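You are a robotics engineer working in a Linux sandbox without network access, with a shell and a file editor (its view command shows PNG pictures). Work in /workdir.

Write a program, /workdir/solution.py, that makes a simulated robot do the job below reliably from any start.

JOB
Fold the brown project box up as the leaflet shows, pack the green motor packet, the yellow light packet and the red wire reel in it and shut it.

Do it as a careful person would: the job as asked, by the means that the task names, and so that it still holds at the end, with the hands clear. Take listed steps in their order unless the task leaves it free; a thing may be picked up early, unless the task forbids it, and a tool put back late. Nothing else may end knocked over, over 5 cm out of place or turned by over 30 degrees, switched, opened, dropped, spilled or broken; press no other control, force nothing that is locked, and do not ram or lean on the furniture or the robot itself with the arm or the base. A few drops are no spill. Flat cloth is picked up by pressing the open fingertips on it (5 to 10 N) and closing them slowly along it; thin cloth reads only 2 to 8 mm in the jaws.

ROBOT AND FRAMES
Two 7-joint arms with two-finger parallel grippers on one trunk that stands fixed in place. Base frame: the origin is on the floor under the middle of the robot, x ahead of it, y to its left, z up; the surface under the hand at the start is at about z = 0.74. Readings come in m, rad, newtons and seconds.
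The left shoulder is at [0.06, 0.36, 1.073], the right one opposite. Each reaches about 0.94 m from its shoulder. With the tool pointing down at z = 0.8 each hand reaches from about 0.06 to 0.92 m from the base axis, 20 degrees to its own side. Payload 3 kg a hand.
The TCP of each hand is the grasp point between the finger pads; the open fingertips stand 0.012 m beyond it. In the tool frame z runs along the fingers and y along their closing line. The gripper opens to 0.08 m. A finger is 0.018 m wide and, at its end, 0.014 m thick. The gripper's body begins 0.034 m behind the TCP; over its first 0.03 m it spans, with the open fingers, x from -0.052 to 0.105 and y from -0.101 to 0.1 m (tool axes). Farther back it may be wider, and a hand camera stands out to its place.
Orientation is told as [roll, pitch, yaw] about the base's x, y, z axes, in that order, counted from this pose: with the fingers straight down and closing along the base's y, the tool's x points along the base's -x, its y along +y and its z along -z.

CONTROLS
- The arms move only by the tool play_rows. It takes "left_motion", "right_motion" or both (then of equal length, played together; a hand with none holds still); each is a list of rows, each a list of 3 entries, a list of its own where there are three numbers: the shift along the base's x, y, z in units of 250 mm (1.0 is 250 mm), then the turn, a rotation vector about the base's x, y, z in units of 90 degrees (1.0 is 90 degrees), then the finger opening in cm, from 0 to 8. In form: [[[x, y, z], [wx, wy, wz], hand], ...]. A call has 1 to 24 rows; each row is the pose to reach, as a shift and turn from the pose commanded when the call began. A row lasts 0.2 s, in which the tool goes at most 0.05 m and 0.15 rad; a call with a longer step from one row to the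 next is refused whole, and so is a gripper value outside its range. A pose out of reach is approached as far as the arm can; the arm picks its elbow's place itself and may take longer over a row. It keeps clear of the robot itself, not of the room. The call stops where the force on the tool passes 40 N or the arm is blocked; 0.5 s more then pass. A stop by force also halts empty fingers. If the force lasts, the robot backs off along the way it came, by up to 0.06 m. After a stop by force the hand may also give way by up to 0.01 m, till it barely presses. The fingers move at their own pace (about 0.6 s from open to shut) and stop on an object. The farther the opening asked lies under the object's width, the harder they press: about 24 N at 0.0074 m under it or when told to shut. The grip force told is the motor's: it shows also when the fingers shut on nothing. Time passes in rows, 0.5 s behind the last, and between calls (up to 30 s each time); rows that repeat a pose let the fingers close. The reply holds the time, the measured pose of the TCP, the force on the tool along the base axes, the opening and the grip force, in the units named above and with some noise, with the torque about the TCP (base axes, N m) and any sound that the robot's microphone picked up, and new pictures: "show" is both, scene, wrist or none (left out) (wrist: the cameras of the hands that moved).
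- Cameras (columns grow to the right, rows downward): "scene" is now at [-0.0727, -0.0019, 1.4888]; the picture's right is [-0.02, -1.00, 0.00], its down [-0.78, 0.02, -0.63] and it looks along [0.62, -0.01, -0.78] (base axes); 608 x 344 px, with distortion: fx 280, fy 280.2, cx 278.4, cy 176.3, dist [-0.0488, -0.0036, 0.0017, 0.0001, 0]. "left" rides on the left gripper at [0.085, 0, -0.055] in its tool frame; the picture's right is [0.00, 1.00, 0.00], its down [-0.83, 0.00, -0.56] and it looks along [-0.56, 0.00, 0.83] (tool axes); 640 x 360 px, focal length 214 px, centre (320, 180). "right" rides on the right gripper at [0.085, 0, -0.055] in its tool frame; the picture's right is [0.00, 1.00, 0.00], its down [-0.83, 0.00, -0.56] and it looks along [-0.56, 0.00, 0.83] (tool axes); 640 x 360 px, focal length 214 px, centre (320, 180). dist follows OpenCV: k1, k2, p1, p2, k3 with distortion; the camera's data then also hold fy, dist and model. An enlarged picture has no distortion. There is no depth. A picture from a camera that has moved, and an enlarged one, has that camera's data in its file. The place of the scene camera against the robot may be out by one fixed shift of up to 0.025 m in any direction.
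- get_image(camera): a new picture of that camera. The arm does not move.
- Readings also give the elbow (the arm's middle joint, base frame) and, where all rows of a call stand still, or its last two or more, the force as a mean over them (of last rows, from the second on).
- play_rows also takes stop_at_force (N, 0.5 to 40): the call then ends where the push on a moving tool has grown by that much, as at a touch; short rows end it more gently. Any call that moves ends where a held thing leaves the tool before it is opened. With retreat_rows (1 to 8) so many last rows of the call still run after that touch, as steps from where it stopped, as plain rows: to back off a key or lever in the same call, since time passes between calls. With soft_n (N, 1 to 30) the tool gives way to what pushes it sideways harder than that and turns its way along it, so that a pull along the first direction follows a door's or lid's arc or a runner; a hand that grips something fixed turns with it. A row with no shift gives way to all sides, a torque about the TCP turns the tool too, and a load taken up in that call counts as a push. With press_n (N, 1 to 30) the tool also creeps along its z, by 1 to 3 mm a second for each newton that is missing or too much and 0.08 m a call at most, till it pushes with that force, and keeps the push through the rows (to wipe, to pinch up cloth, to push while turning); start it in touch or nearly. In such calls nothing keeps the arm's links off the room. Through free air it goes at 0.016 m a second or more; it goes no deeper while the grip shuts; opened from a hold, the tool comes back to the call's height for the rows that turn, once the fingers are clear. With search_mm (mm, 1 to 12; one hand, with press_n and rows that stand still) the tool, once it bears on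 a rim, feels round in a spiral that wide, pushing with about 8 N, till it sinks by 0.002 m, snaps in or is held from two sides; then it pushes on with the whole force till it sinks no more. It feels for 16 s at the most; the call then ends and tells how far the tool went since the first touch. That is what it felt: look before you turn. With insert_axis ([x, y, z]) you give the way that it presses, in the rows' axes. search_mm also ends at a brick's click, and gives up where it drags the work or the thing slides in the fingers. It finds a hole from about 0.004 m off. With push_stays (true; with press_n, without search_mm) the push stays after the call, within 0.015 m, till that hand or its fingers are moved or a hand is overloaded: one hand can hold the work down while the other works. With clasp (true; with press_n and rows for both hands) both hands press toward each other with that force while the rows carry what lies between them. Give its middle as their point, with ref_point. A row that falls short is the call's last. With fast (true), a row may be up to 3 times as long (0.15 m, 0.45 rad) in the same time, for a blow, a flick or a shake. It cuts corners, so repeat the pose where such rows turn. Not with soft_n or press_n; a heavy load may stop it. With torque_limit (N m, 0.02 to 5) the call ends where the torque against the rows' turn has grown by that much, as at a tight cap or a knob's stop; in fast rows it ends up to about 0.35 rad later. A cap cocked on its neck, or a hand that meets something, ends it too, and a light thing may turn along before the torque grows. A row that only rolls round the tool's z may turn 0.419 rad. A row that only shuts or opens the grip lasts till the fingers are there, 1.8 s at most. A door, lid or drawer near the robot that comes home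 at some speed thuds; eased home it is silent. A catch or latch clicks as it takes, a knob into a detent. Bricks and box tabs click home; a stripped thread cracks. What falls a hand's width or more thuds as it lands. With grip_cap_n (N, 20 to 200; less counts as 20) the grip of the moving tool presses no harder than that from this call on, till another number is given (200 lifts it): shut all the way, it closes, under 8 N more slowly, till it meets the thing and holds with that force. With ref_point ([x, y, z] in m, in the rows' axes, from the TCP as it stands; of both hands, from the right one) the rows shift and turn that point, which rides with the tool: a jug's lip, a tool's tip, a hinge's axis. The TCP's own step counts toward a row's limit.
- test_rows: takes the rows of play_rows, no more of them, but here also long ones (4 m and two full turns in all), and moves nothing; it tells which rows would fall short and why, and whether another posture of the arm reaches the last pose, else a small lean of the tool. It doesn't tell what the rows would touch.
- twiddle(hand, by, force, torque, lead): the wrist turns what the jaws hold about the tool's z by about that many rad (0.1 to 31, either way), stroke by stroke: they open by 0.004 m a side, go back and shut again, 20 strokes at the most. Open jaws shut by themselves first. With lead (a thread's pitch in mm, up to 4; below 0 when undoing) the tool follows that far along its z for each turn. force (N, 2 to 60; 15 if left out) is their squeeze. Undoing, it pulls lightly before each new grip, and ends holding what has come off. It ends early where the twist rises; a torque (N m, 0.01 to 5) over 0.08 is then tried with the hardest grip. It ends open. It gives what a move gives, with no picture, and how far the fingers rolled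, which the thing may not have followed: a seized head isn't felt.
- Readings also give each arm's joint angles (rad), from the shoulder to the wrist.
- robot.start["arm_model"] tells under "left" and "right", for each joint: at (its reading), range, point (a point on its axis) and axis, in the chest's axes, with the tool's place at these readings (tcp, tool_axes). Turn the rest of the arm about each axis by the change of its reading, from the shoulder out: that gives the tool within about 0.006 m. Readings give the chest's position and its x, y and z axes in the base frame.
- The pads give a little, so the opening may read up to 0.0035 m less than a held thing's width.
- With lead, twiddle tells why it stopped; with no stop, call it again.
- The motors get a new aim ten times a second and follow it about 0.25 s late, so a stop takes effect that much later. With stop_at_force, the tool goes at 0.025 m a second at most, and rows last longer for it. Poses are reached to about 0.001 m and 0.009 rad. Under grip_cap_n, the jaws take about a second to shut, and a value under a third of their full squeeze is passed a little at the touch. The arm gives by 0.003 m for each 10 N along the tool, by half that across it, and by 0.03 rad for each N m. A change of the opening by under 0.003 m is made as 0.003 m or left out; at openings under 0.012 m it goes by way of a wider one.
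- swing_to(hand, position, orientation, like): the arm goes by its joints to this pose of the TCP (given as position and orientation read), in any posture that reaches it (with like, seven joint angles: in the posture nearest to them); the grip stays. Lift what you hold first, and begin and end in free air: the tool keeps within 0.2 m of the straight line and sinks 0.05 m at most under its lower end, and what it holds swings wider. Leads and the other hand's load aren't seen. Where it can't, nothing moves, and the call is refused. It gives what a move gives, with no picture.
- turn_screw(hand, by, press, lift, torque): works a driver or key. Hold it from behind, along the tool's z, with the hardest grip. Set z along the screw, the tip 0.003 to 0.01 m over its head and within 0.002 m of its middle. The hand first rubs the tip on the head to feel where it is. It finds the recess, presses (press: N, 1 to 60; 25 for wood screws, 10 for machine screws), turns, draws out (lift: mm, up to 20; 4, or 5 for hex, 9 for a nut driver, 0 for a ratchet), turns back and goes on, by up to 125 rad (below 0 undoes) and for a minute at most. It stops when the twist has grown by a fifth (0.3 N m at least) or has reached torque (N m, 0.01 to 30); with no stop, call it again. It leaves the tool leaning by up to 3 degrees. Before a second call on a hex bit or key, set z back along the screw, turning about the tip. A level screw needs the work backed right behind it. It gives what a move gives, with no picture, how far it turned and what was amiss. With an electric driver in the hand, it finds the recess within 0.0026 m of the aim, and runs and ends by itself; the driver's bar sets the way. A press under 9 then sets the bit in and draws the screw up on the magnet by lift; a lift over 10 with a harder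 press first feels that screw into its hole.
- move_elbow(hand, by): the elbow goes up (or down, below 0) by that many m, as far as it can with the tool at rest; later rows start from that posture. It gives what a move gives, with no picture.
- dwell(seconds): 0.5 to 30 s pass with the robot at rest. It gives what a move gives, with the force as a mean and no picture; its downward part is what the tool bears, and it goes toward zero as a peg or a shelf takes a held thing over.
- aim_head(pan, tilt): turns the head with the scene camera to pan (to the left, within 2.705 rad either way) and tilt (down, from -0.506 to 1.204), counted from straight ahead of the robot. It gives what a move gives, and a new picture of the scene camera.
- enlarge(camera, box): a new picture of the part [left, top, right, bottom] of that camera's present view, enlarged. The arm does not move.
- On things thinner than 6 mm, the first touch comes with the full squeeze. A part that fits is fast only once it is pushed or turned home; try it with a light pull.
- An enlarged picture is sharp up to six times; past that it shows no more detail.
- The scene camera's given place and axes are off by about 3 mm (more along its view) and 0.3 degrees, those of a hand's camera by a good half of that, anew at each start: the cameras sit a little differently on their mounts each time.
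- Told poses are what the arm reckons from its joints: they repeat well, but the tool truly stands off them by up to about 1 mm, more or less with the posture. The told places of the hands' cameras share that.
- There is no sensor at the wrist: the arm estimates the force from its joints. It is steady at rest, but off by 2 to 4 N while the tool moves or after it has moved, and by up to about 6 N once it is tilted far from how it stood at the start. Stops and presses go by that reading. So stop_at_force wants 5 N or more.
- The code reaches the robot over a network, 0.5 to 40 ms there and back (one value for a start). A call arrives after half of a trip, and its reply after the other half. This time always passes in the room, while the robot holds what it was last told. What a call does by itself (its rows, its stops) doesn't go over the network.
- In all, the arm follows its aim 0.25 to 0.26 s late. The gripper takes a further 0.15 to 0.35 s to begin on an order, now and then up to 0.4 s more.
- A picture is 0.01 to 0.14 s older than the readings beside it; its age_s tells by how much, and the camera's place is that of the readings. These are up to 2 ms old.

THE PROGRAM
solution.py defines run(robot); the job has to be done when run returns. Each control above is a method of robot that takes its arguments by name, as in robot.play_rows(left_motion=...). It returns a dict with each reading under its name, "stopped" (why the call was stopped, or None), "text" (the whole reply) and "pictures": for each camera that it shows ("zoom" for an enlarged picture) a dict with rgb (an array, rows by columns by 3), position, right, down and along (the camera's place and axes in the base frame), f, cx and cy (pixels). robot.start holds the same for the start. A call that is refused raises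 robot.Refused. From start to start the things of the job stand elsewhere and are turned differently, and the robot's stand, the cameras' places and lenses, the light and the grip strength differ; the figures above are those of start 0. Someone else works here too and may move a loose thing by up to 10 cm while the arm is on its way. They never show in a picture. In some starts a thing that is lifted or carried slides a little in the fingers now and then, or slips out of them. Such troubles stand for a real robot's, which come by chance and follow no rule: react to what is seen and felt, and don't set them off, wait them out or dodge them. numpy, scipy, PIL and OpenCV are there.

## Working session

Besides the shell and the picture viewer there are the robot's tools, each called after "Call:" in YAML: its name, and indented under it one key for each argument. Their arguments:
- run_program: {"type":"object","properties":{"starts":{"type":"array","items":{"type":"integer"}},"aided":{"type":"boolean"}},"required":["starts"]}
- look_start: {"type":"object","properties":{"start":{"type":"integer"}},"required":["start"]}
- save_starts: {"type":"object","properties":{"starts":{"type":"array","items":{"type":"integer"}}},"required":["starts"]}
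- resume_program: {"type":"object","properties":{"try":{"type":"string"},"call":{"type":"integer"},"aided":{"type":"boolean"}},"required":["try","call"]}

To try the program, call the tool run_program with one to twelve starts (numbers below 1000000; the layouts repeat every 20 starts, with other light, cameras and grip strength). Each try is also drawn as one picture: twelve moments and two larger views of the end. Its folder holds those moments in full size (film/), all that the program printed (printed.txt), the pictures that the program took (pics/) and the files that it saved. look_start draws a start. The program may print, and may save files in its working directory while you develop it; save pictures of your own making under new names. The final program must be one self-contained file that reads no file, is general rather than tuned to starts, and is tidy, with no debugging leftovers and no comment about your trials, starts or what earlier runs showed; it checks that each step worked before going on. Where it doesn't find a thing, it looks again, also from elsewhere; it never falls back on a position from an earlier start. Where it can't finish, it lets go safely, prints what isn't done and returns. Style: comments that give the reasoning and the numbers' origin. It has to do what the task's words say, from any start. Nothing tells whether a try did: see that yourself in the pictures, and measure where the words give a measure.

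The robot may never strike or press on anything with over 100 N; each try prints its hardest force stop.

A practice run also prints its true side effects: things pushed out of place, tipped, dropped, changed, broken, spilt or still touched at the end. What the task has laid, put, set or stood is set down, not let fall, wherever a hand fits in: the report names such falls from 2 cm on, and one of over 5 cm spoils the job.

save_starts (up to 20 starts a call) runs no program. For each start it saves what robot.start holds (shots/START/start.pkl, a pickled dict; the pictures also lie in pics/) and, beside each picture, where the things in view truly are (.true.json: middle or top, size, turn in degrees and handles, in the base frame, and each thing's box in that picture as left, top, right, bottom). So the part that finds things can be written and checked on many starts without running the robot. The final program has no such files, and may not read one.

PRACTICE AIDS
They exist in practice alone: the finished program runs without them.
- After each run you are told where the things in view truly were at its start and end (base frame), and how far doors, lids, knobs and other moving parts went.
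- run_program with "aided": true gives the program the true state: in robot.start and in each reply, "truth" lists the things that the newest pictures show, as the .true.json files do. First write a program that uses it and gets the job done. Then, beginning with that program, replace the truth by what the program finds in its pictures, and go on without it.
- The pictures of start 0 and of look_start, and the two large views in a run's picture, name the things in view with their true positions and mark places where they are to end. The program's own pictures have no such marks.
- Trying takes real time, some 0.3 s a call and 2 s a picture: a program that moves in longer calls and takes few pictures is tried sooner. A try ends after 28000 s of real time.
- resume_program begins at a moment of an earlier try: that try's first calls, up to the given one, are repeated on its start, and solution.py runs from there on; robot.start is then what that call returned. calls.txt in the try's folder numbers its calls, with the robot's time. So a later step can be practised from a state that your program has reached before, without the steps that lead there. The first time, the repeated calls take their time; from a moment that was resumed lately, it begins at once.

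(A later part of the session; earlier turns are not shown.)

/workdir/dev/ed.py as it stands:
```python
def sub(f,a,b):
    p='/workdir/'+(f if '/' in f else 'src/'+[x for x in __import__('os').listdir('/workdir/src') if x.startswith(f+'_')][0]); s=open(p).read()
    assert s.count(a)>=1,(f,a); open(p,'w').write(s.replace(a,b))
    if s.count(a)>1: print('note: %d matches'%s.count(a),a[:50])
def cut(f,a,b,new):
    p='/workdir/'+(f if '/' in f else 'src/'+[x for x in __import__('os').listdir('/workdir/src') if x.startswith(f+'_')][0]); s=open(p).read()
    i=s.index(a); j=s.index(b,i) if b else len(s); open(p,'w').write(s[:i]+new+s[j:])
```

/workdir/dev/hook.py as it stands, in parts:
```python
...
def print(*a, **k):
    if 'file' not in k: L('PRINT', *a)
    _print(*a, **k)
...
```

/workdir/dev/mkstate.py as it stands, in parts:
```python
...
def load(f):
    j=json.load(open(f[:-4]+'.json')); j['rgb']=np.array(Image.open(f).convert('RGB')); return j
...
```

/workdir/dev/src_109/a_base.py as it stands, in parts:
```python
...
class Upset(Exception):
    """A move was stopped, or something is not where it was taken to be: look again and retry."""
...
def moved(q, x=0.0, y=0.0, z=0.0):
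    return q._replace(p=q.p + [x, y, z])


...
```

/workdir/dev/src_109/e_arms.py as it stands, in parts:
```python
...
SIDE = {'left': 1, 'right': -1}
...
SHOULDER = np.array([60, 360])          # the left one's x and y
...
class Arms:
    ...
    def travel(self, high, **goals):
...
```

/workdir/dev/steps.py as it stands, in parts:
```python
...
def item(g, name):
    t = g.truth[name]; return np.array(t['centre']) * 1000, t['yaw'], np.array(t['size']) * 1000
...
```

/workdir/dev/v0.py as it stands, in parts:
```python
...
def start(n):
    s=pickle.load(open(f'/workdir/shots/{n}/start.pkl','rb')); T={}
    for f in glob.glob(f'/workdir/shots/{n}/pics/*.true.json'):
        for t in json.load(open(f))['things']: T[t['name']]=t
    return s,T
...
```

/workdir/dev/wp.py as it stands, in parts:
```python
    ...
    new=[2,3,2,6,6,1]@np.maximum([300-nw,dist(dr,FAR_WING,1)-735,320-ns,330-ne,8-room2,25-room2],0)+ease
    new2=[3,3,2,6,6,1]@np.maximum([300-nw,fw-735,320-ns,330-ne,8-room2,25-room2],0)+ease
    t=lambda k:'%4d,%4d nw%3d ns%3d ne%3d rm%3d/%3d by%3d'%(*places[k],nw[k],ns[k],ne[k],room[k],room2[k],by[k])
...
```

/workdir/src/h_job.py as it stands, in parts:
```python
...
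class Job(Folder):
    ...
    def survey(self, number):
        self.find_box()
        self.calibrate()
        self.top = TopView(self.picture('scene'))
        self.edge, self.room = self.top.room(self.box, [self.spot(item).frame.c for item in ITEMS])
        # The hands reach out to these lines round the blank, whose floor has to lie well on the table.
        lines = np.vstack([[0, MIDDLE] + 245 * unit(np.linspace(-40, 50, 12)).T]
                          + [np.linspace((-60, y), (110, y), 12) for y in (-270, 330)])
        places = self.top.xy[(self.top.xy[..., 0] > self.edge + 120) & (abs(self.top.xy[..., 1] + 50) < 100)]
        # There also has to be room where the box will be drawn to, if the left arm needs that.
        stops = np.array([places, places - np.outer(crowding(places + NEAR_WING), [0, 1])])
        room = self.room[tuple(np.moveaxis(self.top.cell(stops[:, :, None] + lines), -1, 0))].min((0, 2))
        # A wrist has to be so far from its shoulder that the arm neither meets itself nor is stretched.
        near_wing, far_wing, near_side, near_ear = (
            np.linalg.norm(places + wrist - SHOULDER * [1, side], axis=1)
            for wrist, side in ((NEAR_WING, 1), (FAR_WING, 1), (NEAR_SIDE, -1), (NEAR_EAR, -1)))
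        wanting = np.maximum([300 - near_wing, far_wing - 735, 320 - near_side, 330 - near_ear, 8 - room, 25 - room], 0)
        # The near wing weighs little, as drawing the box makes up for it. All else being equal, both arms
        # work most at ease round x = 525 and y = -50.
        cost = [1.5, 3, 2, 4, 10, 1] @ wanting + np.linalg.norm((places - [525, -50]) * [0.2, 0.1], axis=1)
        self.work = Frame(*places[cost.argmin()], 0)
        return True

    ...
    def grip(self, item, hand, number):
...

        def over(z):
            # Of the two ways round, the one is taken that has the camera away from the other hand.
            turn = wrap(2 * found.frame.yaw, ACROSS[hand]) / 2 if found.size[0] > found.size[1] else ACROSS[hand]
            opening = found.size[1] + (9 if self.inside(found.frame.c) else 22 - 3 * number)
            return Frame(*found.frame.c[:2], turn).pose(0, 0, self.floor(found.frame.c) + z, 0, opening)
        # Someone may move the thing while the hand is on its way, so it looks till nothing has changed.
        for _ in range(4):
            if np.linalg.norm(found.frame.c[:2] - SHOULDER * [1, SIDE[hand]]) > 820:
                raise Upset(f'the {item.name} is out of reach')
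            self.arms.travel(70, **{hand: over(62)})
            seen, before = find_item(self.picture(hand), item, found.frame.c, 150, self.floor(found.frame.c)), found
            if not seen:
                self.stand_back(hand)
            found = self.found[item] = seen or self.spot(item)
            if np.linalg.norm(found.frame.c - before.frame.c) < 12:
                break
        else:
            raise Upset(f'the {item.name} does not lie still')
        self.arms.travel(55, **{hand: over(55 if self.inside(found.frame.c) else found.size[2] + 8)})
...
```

```bash
cd /workdir; for s in 3139 2119 2179 2199 2159 2219; do echo "== $s"; grep -h -E "work |SHORT|TEST|FINAL" runs/113_start$s/log.txt | cut -c1-330; done; echo; W=200 dev/lg 113 2199 "clear the" | head -50
```

```text
== 3139
#24 t22 work 408,-48 edge 284.0 box 477,83 y109.7 e[-0.2  1.6] -0.3
#63 t85 SHORT l 144,28,7 o0 F7,0,1 r -145,23,5 o0 F-7,-1,0 lag ['0,0,0', '-196,56,-1'] l[-92,-59,125,114,86,47,-92] e139,67,1194 r[14,24,30,162,4,-6,-72] e236,-272,1334
#63 t85 TEST every row is in reach
#66 t89 SHORT l 134,30,109 o12 F-1,0,1 r -239,82,6 o12 F-1,0,2 lag ['0,0,0'] l[-84,-50,114,119,74,52,-86] e109,91,1252 r[42,28,37,164,46,-27,-32] e182,-184,1319
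#66 t89 TEST every row is in reach
#171 t247 work 408,-48 edge 284.0 box 407,-49 y-0.2 e[-0.3 -1.8] -0.2
#470 t876 FINAL box 403,-153 y0.5 e[-1.2 -0.2] 0.5 BW87 Fp85 nBE89 nW94 fBE89 fW98 [('36,-13,13', 0), ('-38,-15,12', 0), ('-2,31,13', 0)]
== 2119
#24 t23 work 408,-48 edge 284.0 box 478,84 y109.7 e[-0.1 -0.1] -0.3
#63 t80 SHORT l 145,27,6 o0 F5,0,-1 r -145,23,6 o0 F-6,0,-1 lag ['0,0,0', '-89,-17,0'] l[-138,-27,163,147,-37,-6,54] e235,234,1318 r[56,23,-19,147,43,25,-167] e191,-216,1335
#63 t80 TEST every row is in reach
#65 t82 SHORT l 151,28,11 o11 F10,0,0 r -144,23,5 o0 F-11,-1,-1 lag ['0,0,0'] l[-139,-26,164,148,-37,-5,53] e233,241,1323 r[56,23,-19,147,43,25,-167] e192,-215,1334
#65 t82 TEST every row is in reach
#67 t85 SHORT l 156,28,22 o22 F13,1,1 r -144,23,4 o0 F-13,-2,-1 lag ['0,0,0'] l[-137,-23,163,150,-27,-5,44] e221,242,1331 r[56,23,-20,147,43,25,-167] e192,-215,1334
#67 t85 TEST every row is in reach
#70 t92 SHORT l 145,25,110 o33 F1,-1,0 r -180,106,110 o12 F0,-1,-1 lag ['0,0,0'] l[-122,-6,151,155,-10,9,30] e149,291,1380 r[50,-13,-14,171,25,23,-113] e81,-365,1399
#70 t92 TEST every row is in reach
#181 t254 work 408,-48 edge 284.0 box 409,-48 y0.3 e[ 0.5 -0.8] 0.3
#483 t884 FINAL box 409,-150 y1.8 e[ 0.4 -0.4] -0.2 WT95 IW84 BW86 Fp86 nBE89 nW95 fBE89 fW92 [('38,-14,13', 0), ('-38,-14,12', 0), ('0,32,13', 0)]
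== 2179
#24 t23 work 408,-48 edge 284.0 box 477,84 y109.6 e[0.7 0.6] -0.4
#84 t109 SHORT l 145,27,5 o0 F5,4,-2 r -145,24,5 o0 F-6,0,-1 lag ['0,0,0', '-89,-17,-1'] l[-138,-27,163,147,-42,-6,58] e237,235,1317 r[73,27,-35,145,55,31,-175] e164,-179,1324
#84 t109 TEST every row is in reach
#86 t111 SHORT l 150,28,11 o10 F11,2,-1 r -145,23,5 o0 F-10,-1,-1 lag ['0,0,0'] l[-140,-26,164,147,-42,-5,57] e235,242,1322 r[73,27,-35,145,55,31,-174] e164,-179,1324
#86 t111 TEST every row is in reach
#88 t114 SHORT l 155,28,22 o20 F14,0,0 r -143,23,4 o0 F-13,-1,-1 lag ['0,0,0'] l[-140,-24,164,148,-42,-4,57] e228,249,1330 r[73,27,-35,146,55,31,-174] e165,-179,1324
#88 t114 TEST every row is in reach
#91 t120 SHORT l 143,25,110 o32 F1,1,-1 r -179,107,110 o12 F1,0,0 lag ['0,0,0'] l[-120,-6,150,154,-10,9,30] e148,289,1379 r[66,-14,-33,172,13,21,-104] e96,-389,1396
#91 t120 TEST every row is in reach
#234 t324 work 408,-48 edge 284.0 box 408,-49 y0.3 e[-0.2 -0.2] 0.3
#560 t987 FINAL box 409,-146 y1.5 e[-0.3  0.6] -0.5 WT95 IW84 BW87 Fp86 nBE89 nW96 fBE89 fW96 [('37,-13,13', 0), ('-37,-13,12', 0), ('0,32,13', 0)]
== 2199
#24 t23 work 408,-48 edge 284.0 box 478,85 y109.7 e[ 0.7 -0.1] -0.3
#55 t69 SHORT l 239,70,81 o57 F1,-1,0 r -445,192,230 o80 F0,2,0 lag ['0,0,0'] l[-114,15,114,174,-49,19,76] e108,437,1387 r[32,-25,-39,153,-21,48,-80] e25,-444,1387
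#55 t69 TEST every row is in reach
#57 t71 SHORT l 239,70,92 o69 F1,1,0 r -445,192,230 o80 F0,2,1 lag ['0,0,0'] l[-117,20,116,174,-51,23,77] e92,459,1382 r[32,-25,-39,153,-21,48,-80] e25,-444,1387
#57 t71 TEST every row is in reach
#59 t74 SHORT l 239,70,92 o80 F1,1,0 r -445,192,230 o80 F0,2,1 lag ['0,0,0'] l[-117,20,116,174,-51,23,77] e92,459,1382 r[32,-25,-39,153,-21,48,-80] e25,-444,1387
#59 t74 TEST every row is in reach
#61 t75 SHORT l 239,70,92 o80 F1,1,0 r -445,192,230 o80 F0,2,1 lag ['0,0,0'] l[-117,20,116,174,-51,23,77] e92,459,1382 r[32,-25,-39,153,-21,48,-80] e25,-444,1387
#61 t75 TEST every row is in reach
#64 t78 SHORT l 239,70,92 o80 F1,0,1 r -445,192,240 o80 F-1,3,0 lag ['0,0,0'] l[-117,20,116,174,-51,23,77] e92,459,1382 r[32,-26,-39,153,-21,50,-80] e19,-447,1385
#64 t78 TEST every row is in reach
#77 t90 SHORT l 238,70,81 o54 F1,-1,1 r -445,192,230 o80 F1,2,0 lag ['0,0,0'] l[-114,15,114,174,-49,19,77] e108,436,1387 r[32,-25,-39,153,-21,48,-81] e25,-444,1387
#77 t90 TEST every row is in reach
#79 t92 SHORT l 239,70,92 o66 F0,0,-1 r -445,192,230 o80 F1,1,0 lag ['0,0,0'] l[-117,20,117,174,-51,24,78] e91,460,1382 r[32,-25,-39,153,-21,48,-81] e25,-444,1387
#79 t92 TEST every row is in reach
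#81 t95 SHORT l 239,70,93 o78 F0,0,-1 r -446,192,230 o80 F1,2,1 lag ['0,0,0'] l[-117,20,117,174,-51,24,78] e91,460,1382 r[32,-25,-39,153,-21,48,-81] e25,-444,1387
#81 t95 TEST every row is in reach
#83 t96 SHORT l 239,70,93 o78 F0,0,-1 r -446,192,230 o80 F1,2,1 lag ['0,0,0'] l[-117,20,117,174,-51,24,78] e91,460,1382 r[32,-25,-39,153,-21,48,-81] e25,-444,1387
#83 t96 TEST every row is in reach
#86 t99 SHORT l 239,70,93 o78 F0,0,-1 r -445,192,240 o80 F3,1,0 lag ['0,0,0'] l[-117,20,117,174,-51,24,78] e91,460,1382 r[32,-26,-39,153,-21,50,-80] e19,-446,1385
#86 t99 TEST every row is in reach
#99 t111 SHORT l 239,70,81 o51 F1,-1,0 r -445,192,230 o80 F0,1,1 lag ['0,0,0'] l[-114,15,114,174,-49,18,76] e109,436,1387 r[32,-25,-39,153,-21,48,-81] e25,-443,1387
#99 t111 TEST every row is in reach
#101 t113 SHORT l 239,70,92 o63 F0,-1,0 r -445,192,230 o80 F0,2,1 lag ['0,0,0'] l[-117,20,117,174,-50,23,77] e91,460,1382 r[32,-25,-39,153,-21,48,-81] e25,-443,1387
#101 t113 TEST every row is in reach
#103 t116 SHORT l 238,70,92 o75 F0,-1,0 r -445,192,230 o80 F0,2,1 lag ['0,0,0'] l[-117,20,117,174,-50,23,77] e91,460,1382 r[32,-25,-39,153,-21,48,-81] e25,-443,1387
#103 t116 TEST every row is in reach
#105 t118 SHORT l 238,70,92 o80 F0,-1,0 r -445,192,230 o80 F0,2,1 lag ['0,0,0'] l[-117,20,117,174,-50,23,77] e91,460,1382 r[32,-25,-39,153,-21,48,-81] e25,-443,1387
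#105 t118 TEST every row is in reach
#108 t121 SHORT l 238,70,92 o80 F0,-1,0 r -445,192,240 o80 F1,2,1 lag ['0,0,0'] l[-117,20,117,174,-50,23,77] e91,460,1382 r[32,-26,-38,153,-21,50,-80] e19,-446,1385
#108 t121 TEST every row is in reach
#121 t132 SHORT l 239,70,82 o48 F0,0,0 r -446,192,230 o80 F1,2,0 lag ['0,0,0'] l[-114,15,114,174,-49,18,76] e108,437,1387 r[32,-25,-39,153,-20,48,-81] e25,-443,1387
#121 t132 TEST every row is in reach
#123 t135 SHORT l 239,70,92 o60 F0,0,0 r -446,192,230 o80 F2,2,1 lag ['0,0,0'] l[-118,20,117,174,-51,23,77] e91,459,1383 r[32,-25,-39,153,-20,48,-81] e25,-443,1387
#123 t135 TEST every row is in reach
#125 t137 SHORT l 239,70,92 o72 F0,0,0 r -446,192,230 o80 F2,2,1 lag ['0,0,0'] l[-118,20,117,174,-51,23,77] e91,459,1383 r[32,-25,-39,153,-20,48,-81] e25,-443,1387
#125 t137 TEST every row is in reach
#127 t139 SHORT l 239,70,92 o80 F0,0,0 r -446,192,230 o80 F2,2,1 lag ['0,0,0'] l[-118,20,117,174,-51,23,77] e91,459,1383 r[32,-25,-39,153,-20,48,-81] e25,-443,1387
#127 t139 TEST every row is in reach
#130 t142 SHORT l 239,70,92 o80 F0,0,0 r -446,192,240 o80 F1,2,1 lag ['0,0,0'] l[-118,20,117,174,-51,23,77] e91,459,1383 r[32,-26,-38,153,-21,50,-81] e19,-445,1385
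#130 t142 TEST every row is in reach
#134 t147 FINAL box 478,85 y109.7 e[ 0.6 -0.3] -0.3  [('233,82,10', 0), ('215,-173,9', 0), ('-209,104,10', 0)]
== 2159
#24 t23 work 408,-48 edge 284.0 box 478,84 y109.7 e[0.3 0.3] -0.3
#167 t244 work 408,-48 edge 284.0 box 409,-49 y-0.2 e[ 0.  -0.6] -0.2
#480 t925 FINAL box 419,-140 y4.1 e[0.4 0.9] 0.1 WT95 IW84 BW87 Fp86 nBE89 nW97 fBE89 fW97 [('37,-12,13', 0), ('-37,-11,12', 0), ('0,33,13', 0)]
== 2219
#24 t22 work 408,-48 edge 284.0 box 477,84 y109.6 e[0.3 1.2] -0.4
#167 t240 work 408,-48 edge 284.0 box 407,-49 y-0.5 e[-0.2  0.1] 0.5
#482 t894 FINAL box 411,-153 y3.3 e[-0.8  0.4] 0.3 WT95 IW84 BW87 Fp86 nBE89 nW93 fBE89 fW98 [('36,-12,13', 0), ('-39,-13,12', 0), ('-1,34,13', 0)]

#24 t23 == clear the table round the blank 
#25 t23 find green f1093 380,276 y41 h20 e[ 0.2 -0. ] -0 z10 t0
#27 t24 find green f1101 380,276 y41 h20 e[ 0.2 -0.1] -0 z10 t0
#28 t29 MOVED green motor packet [0.38, 0.276, 0.75] [0.321, 0.275, 0.75]
#29 t29 find green f214 319,275 y36 h20 e[-1.8  0. ] 0 z10 t0
#31 t33 find green f214 319,275 y36 h20 e[-1.7  0.1] 0 z10 t0
#36 t40 STOP row 4 (left hand): the held thing left the tool; the commanded pose is now the measured one l 241,59,46 o0 F0,0,1 r -445,192,230 o80 F1,1,2
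#36 t40 ! clear the table round the blank: the hand lost what it held.
#51 t63 look box 478,85 y109.7 e[ 0.7 -0.3] -0.3 sh0.94 mis0  | 
#52 t63 find green f1069 321,276 y37 h20 e[0.5 0.6] -0 z10 t0
#54 t65 find green f1055 321,275 y37 h20 e[0.4 0.5] -0 z10 t0
#55 t69 TEXT left hand out of reach, approached as far as the arm can: row 18 (row 18: the arm would meet the robot's body; short by 0.003 m and 0.035 rad)
#55 t69 SHORT l 239,70,81 o57 F1,-1,0 r -445,192,230 o80 F0,2,0 lag ['0,0,0'] l[-114,15,114,174,-49,19,76] e108,437,1387 r[32,-25,-39,153,-21,48,-80] e25,-444,1387
#55 t69 TEST every row is in reach
#56 t69 ! clear the table round the blank: the left hand fell short of its aim.
#57 t71 TEXT left hand out of reach, approached as far as the arm can: row 8 (row 8: the arm would meet the robot's body; short by 0.018 m and 0.0 rad)
#57 t71 SHORT l 239,70,92 o69 F1,1,0 r -445,192,230 o80 F0,2,1 lag ['0,0,0'] l[-117,20,116,174,-51,23,77] e92,459,1382 r[32,-25,-39,153,-21,48,-80] e25,-444,1387
#57 t71 TEST every row is in reach
#59 t74 TEXT left hand out of reach, approached as far as the arm can: row 7 (row 7: the arm would meet the robot's body; short by 0.01 m and 0.0 rad)
#59 t74 SHORT l 239,70,92 o80 F1,1,0 r -445,192,230 o80 F0,2,1 lag ['0,0,0'] l[-117,20,116,174,-51,23,77] e92,459,1382 r[32,-25,-39,153,-21,48,-80] e25,-444,1387
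#59 t74 TEST every row is in reach
#61 t75 TEXT left hand out of reach, approached as far as the arm can: row 6 (row 6: the arm would meet the robot's body; short by 0.003 m and 0.0 rad)
#61 t75 SHORT l 239,70,92 o80 F1,1,0 r -445,192,230 o80 F0,2,1 lag ['0,0,0'] l[-117,20,116,174,-51,23,77] e92,459,1382 r[32,-25,-39,153,-21,48,-80] e25,-444,1387
#61 t75 TEST every row is in reach
#64 t78 TEXT left hand out of reach, approached as far as the arm can: row 1 (row 1: the arm would meet the robot's body; short by 0.037 m and 0.0 rad)
#64 t78 SHORT l 239,70,92 o80 F1,0,1 r -445,192,240 o80 F-1,3,0 lag ['0,0,0'] l[-117,20,116,174,-51,23,77] e92,459,1382 r[32,-26,-39,153,-21,50,-80] e19,-447,1385
#64 t78 TEST every row is in reach
#73 t84 look box 478,85 y109.7 e[ 0.6 -0.3] -0.3 sh0.94 mis0  | 
#74 t84 find green f1055 321,276 y37 h20 e[0.5 0.5] -0 z10 t0
#76 t86 find green f1055 321,275 y37 h20 e[0.5 0.5] -0 z10 t0
#77 t90 TEXT left hand out of reach, approached as far as the arm can: row 18 (row 18: the arm would meet the robot's body; short by 0.003 m and 0.035 rad)
#77 t90 SHORT l 238,70,81 o54 F1,-1,1 r -445,192,230 o80 F1,2,0 lag ['0,0,0'] l[-114,15,114,174,-49,19,77] e108,436,1387 r[32,-25,-39,153,-21,48,-81] e25,-444,1387
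#77 t90 TEST every row is in reach
#78 t90 ! clear the table round the blank: the left hand fell short of its aim.
#79 t92 TEXT left hand out of reach, approached as far as the arm can: row 8 (row 8: the arm would meet the robot's body; short by 0.018 m and 0.0 rad)
#79 t92 SHORT l 239,70,92 o66 F0,0,-1 r -445,192,230 o80 F1,1,0 lag ['0,0,0'] l[-117,20,117,174,-51,24,78] e91,460,1382 r[32,-25,-39,153,-21,48,-81] e25,-444,1387
#79 t92 TEST every row is in reach
#81 t95 TEXT left hand out of reach, approached as far as the arm can: row 7 (row 7: the arm would meet the robot's body; short by 0.01 m and 0.0 rad)
#81 t95 SHORT l 239,70,93 o78 F0,0,-1 r -446,192,230 o80 F1,2,1 lag ['0,0,0'] l[-117,20,117,174,-51,24,78] e91,460,1382 r[32,-25,-39,153,-21,48,-81] e25,-444,1387
#81 t95 TEST every row is in reach
#83 t96 TEXT left hand out of reach, approached as far as the arm can: row 6 (row 6: the arm would meet the robot's body; short by 0.003 m and 0.0 rad)
#83 t96 SHORT l 239,70,93 o78 F0,0,-1 r -446,192,230 o80 F1,2,1 lag ['0,0,0'] l[-117,20,117,174,-51,24,78] e91,460,1382 r[32,-25,-39,153,-21,48,-81] e25,-444,1387
#83 t96 TEST every row is in reach
#86 t99 TEXT left hand out of reach, approached as far as the arm can: row 1 (row 1: the arm would meet the robot's body; short by 0.037 m and 0.0 rad)
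#86 t99 SHORT l 239,70,93 o78 F0,0,-1 r -445,192,240 o80 F3,1,0 lag ['0,0,0'] l[-117,20,117,174,-51,24,78] e91,460,1382 r[32,-26,-39,153,-21,50,-80] e19,-446,1385
#86 t99 TEST every row is in reach
#95 t105 look box 478,85 y109.7 e[ 0.6 -0.3] -0.3 sh0.94 mis0  | 
#96 t105 find green f1055 321,275 y37 h20 e[0.5 0.5] -0 z10 t0
#98 t107 find green f1055 321,275 y37 h20 e[0.4 0.5] -0 z10 t0
#99 t111 TEXT left hand out of reach, approached as far as the arm can: row 18 (row 18: the arm would meet the robot's body; short by 0.003 m and 0.035 rad)
```

```bash
cd /workdir && python3 - <<'EOF'
import pickle,glob
import numpy as np
np.set_printoptions(precision=3,suppress=True)
s=pickle.load(open(sorted(glob.glob('shots/*/start.pkl'))[0],'rb'))
m=s['arm_model']['left']
print(m.keys() if isinstance(m,dict) else m)
for k,v in m.items():
    if isinstance(v,list) and isinstance(v[0],dict):
        for j in v: print(round(np.degrees(j['at'])), np.degrees(j['range']).round(), np.array(j['point']), np.array(j['axis']))
    else: print(k,v)
EOF
sed -n 1,40p dev/jr.py; grep -l "arm_model" dev/*.py
```

```text
dict_keys(['at', 'range', 'point', 'axis', 'slides', 'tcp', 'tool_axes'])
at [0.03648, -0.08535, 0.03927, 2.37661, 0.00401, 0.85015, 0.07313]
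range [[-2.86234, 2.86234], [-1.72788, 1.72788], [-2.86234, 2.86234], [0.10472, 3.03687], [-2.86234, 2.86234], [-0.57596, 3.12414], [-3.64774, 2.07694]]
point [[0.06, 0.36, 0.0], [0.06, 0.36, 0.0], [0.0331, 0.361, 0.3149], [0.1151, 0.3548, 0.3219], [0.4571, 0.3295, 0.1305], [0.4571, 0.3295, 0.1305], [0.5449, 0.3231, 0.0235]]
axis [[0.0, 0.0, -1.0], [0.0364, 0.9993, 0.0], [0.0851, -0.0031, -0.9964], [0.0755, 0.9971, 0.0033], [-0.7494, 0.0545, 0.6599], [0.0729, 0.9973, 0.0004], [0.0, -0.0004, 1.0]]
slides [False, False, False, False, False, False, False]
tcp [0.5449, 0.3232, -0.0765]
tool_axes [[-1.0, -0.0001, 0.0], [-0.0001, 1.0, 0.0004], [0.0, 0.0004, -1.0]]
# jr.py RUN... : per step, range of j4/j5/j6 of each arm at the ends of calls
import sys,re,glob,numpy as np
for f in sys.argv[1:]:
    steps=[]
    for l in open(glob.glob('/workdir/runs/%s/log.txt'%f)[0]):
        if '==' in l: steps.append((''.join(w[0] for w in l.split('== ')[1].split(' l[')[0].split() if w!='the'),[]))
        m=re.search(r'l\[([-\d,]+)\] e[-\d,]+ r\[([-\d,]+)\]',l)
        if m and steps: steps[-1][1].append(eval(m[1]+','+m[2]))
    out=[]
    for n,a in steps:
        a=np.array(a)
        for h,k in(('l',0),('r',7)):
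            if a[:,k+5].min()<12 or a[:,k+3].max()>160 or a[:,k+3].min()<60: out.append('%s %s j4 %d..%d j5 %d..%d j6 %d'%(n,h,a[:,k+3].min(),a[:,k+3].max(),a[:,k+4].min(),a[:,k+4].max(),a[:,k+5].min()))
    print(f,' | '.join(out))
dev/dry.py
dev/dry3.py
dev/q3.py
dev/q4.py
```

```bash
cd /workdir && for s in 3139 2119 2179; do echo "== $s"; W=230 dev/lg 113 $s "turn the" "bring the things" | grep -v TEST | head -14; done; grep -l "turn the blank: the" runs/0[89]*/printed.txt runs/1*/printed.txt
```

```text
== 3139
#57 t68 == turn the blank 
#58 t68 look box 477,83 y109.7 e[-0.2  1.7] -0.3 sh0.95 mis0  | 
#60 t73 look box 476,84 y109.8 e[0.1 1.7] -0.2 sh0.61 mis691  | 
#62 t77 MOVED brown project box [0.478, 0.083, 0.742] [0.45, 0.011, 0.744]
#63 t85 MOVED brown project box [0.45, 0.011, 0.744] [0.424, -0.049, 0.744]
#63 t85 TEXT right hand out of reach, approached as far as the arm can: row 18 (row 18: the arm would meet the other arm; short by 0.008 m and 0.052 rad)
#63 t85 SHORT l 144,28,7 o0 F7,0,1 r -145,23,5 o0 F-7,-1,0 lag ['0,0,0', '-196,56,-1'] l[-92,-59,125,114,86,47,-92] e139,67,1194 r[14,24,30,162,4,-6,-72] e236,-272,1334
#64 t85 ! turn the blank: the left hand fell short of its aim.
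#66 t89 TEXT right hand out of reach, approached as far as the arm can: row 7 (row 7: the arm would meet the robot's body; short by 0.005 m and 0.035 rad)
#66 t89 SHORT l 134,30,109 o12 F-1,0,1 r -239,82,6 o12 F-1,0,2 lag ['0,0,0'] l[-84,-50,114,119,74,52,-86] e109,91,1252 r[42,28,37,164,46,-27,-32] e182,-184,1319
#79 t110 look box 429,-49 y18.5 e[-1.  -0.7] 0.5 sh0.99 mis123  | 
#80 t110 look box 429,-49 y18.5 e[-1.  -0.8] 0.5 sh0.99 mis121  | 
#82 t114 look box 429,-49 y18.4 e[-1.3 -0.5] 0.4 sh0.66 mis704  | 
#88 t124 look box 407,-49 y-0.2 e[-1.1 -1. ] -0.2 sh0.99 mis147  | 
== 2119
#57 t68 == turn the blank 
#58 t68 look box 478,84 y109.7 e[-0.3 -0. ] -0.3 sh0.95 mis0  | 
#60 t73 look box 478,84 y109.6 e[-0.3  0.1] -0.4 sh0.71 mis622  | 
#62 t78 MOVED brown project box [0.478, 0.083, 0.742] [0.449, 0.01, 0.744]
#63 t80 MOVED brown project box [0.449, 0.01, 0.744] [0.443, -0.013, 0.745]
#63 t80 TEXT left hand out of reach, approached as far as the arm can: row 9 (row 9: joint 3 at its end (1 is at the shoulder); short by 0.016 m and 0.105 rad)
#63 t80 SHORT l 145,27,6 o0 F5,0,-1 r -145,23,6 o0 F-6,0,-1 lag ['0,0,0', '-89,-17,0'] l[-138,-27,163,147,-37,-6,54] e235,234,1318 r[56,23,-19,147,43,25,-167] e191,-216,1335
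#64 t80 ! turn the blank: the left hand fell short of its aim.
#65 t82 TEXT left hand out of reach, approached as far as the arm can: row 7 (row 7: joint 3 at its end (1 is at the shoulder); short by 0.003 m and 0.0 rad)
#65 t82 SHORT l 151,28,11 o11 F10,0,0 r -144,23,5 o0 F-11,-1,-1 lag ['0,0,0'] l[-139,-26,164,148,-37,-5,53] e233,241,1323 r[56,23,-19,147,43,25,-167] e192,-215,1334
#67 t85 TEXT left hand out of reach, approached as far as the arm can: row 8 (row 8: joint 3 at its end (1 is at the shoulder); short by 0.03 m and 0.0 rad)
#67 t85 SHORT l 156,28,22 o22 F13,1,1 r -144,23,4 o0 F-13,-2,-1 lag ['0,0,0'] l[-137,-23,163,150,-27,-5,44] e221,242,1331 r[56,23,-20,147,43,25,-167] e192,-215,1334
#70 t92 SHORT l 145,25,110 o33 F1,-1,0 r -180,106,110 o12 F0,-1,-1 lag ['0,0,0'] l[-122,-6,151,155,-10,9,30] e149,291,1380 r[50,-13,-14,171,25,23,-113] e81,-365,1399
#83 t107 look box 444,-11 y76.6 e[-0.3 -1.2] -0.4 sh0.95 mis0  | 
== 2179
#78 t97 == turn the blank 
#79 t97 look box 477,84 y109.6 e[0.6 0.4] -0.4 sh0.92 mis0  | 
#81 t102 look box 478,84 y109.5 e[0.3 0.2] -0.5 sh0.69 mis460  | 
#83 t106 MOVED brown project box [0.477, 0.084, 0.742] [0.449, 0.011, 0.744]
#84 t109 MOVED brown project box [0.449, 0.011, 0.744] [0.444, -0.013, 0.744]
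#84 t109 TEXT left hand out of reach, approached as far as the arm can: row 9 (row 9: joint 3 at its end (1 is at the shoulder); short by 0.015 m and 0.105 rad)
#84 t109 SHORT l 145,27,5 o0 F5,4,-2 r -145,24,5 o0 F-6,0,-1 lag ['0,0,0', '-89,-17,-1'] l[-138,-27,163,147,-42,-6,58] e237,235,1317 r[73,27,-35,145,55,31,-175] e164,-179,1324
#85 t109 ! turn the blank: the left hand fell short of its aim.
#86 t111 TEXT left hand out of reach, approached as far as the arm can: row 7 (row 7: joint 3 at its end (1 is at the shoulder); short by 0.004 m and 0.0 rad)
#86 t111 SHORT l 150,28,11 o10 F11,2,-1 r -145,23,5 o0 F-10,-1,-1 lag ['0,0,0'] l[-140,-26,164,147,-42,-5,57] e235,242,1322 r[73,27,-35,145,55,31,-174] e164,-179,1324
#88 t114 TEXT left hand out of reach, approached as far as the arm can: row 8 (row 8: joint 3 at its end (1 is at the shoulder); short by 0.03 m and 0.0 rad)
#88 t114 SHORT l 155,28,22 o20 F14,0,0 r -143,23,4 o0 F-13,-1,-1 lag ['0,0,0'] l[-140,-24,164,148,-42,-4,57] e228,249,1330 r[73,27,-35,146,55,31,-174] e165,-179,1324
#91 t120 SHORT l 143,25,110 o32 F1,1,-1 r -179,107,110 o12 F1,0,0 lag ['0,0,0'] l[-120,-6,150,154,-10,9,30] e148,289,1379 r[66,-14,-33,172,13,21,-104] e96,-389,1396
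#104 t137 look box 443,-9 y76.7 e[0.7 0.2] -0.3 sh0.91 mis0  | 
runs/113_start2119/printed.txt
runs/113_start2179/printed.txt
runs/113_start3139/printed.txt
```

```bash
cd /workdir && sed "s/new2=\[3,3,2,6,6,1\]/new2=[1.5,3,2,4,10,1]/; s/330-ne/315-ne/g" dev/wp.py > /tmp/wp.py; python3 /tmp/wp.py | grep -v same; python3 - <<'EOF'
exec(open('/workdir/dev/ed.py').read())
sub('h','330 - near_ear','315 - near_ear')
sub('h','''            if np.linalg.norm(found.frame.c[:2] - SHOULDER * [1, SIDE[hand]]) > 820:
                raise Upset(f'the {item.name} is out of reach')
            self.arms.travel(70, **{hand: over(62)})
''','''            out = found.frame.c[:2] - SHOULDER * [1, SIDE[hand]]
            if np.linalg.norm(out) > 820:
                raise Upset(f'the {item.name} is out of reach')
            # Within 320 mm of its shoulder a hand has to keep low, so it comes down farther out.
            self.arms.travel(70, **{hand: moved(over(62), *out * max(320 / np.linalg.norm(out) - 1, 0))})
''')
EOF
awk 'length>120{print FILENAME": "FNR}' src/*; dev/build "until=fold the far front ear"
```

```text
10 2130 |  456,-112 nw301 ns323 ne334 rm  8/  8 by  4 |  452,-112 nw298 ns320 ne331 rm 12/ 11 by  7
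19 2119 |  412, -96 nw262 ns304 ne305 rm  8/ -8 by 48 |  408, -72 nw240 ns320 ne315 rm 16/ -5 by 74
19 2119 |  412, -96 nw262 ns304 ne305 rm  8/ -8 by 48 |  408, -72 nw240 ns320 ne315 rm 16/ -5 by 74
19 2139 |  408,-112 nw274 ns289 ne293 rm  8/ -4 by 34 |  408, -72 nw240 ns320 ne315 rm 16/ -4 by 74
19 2159 |  412, -96 nw262 ns304 ne305 rm  8/ -8 by 48 |  408, -72 nw240 ns320 ne315 rm 16/ -4 by 74
1755 lines
```

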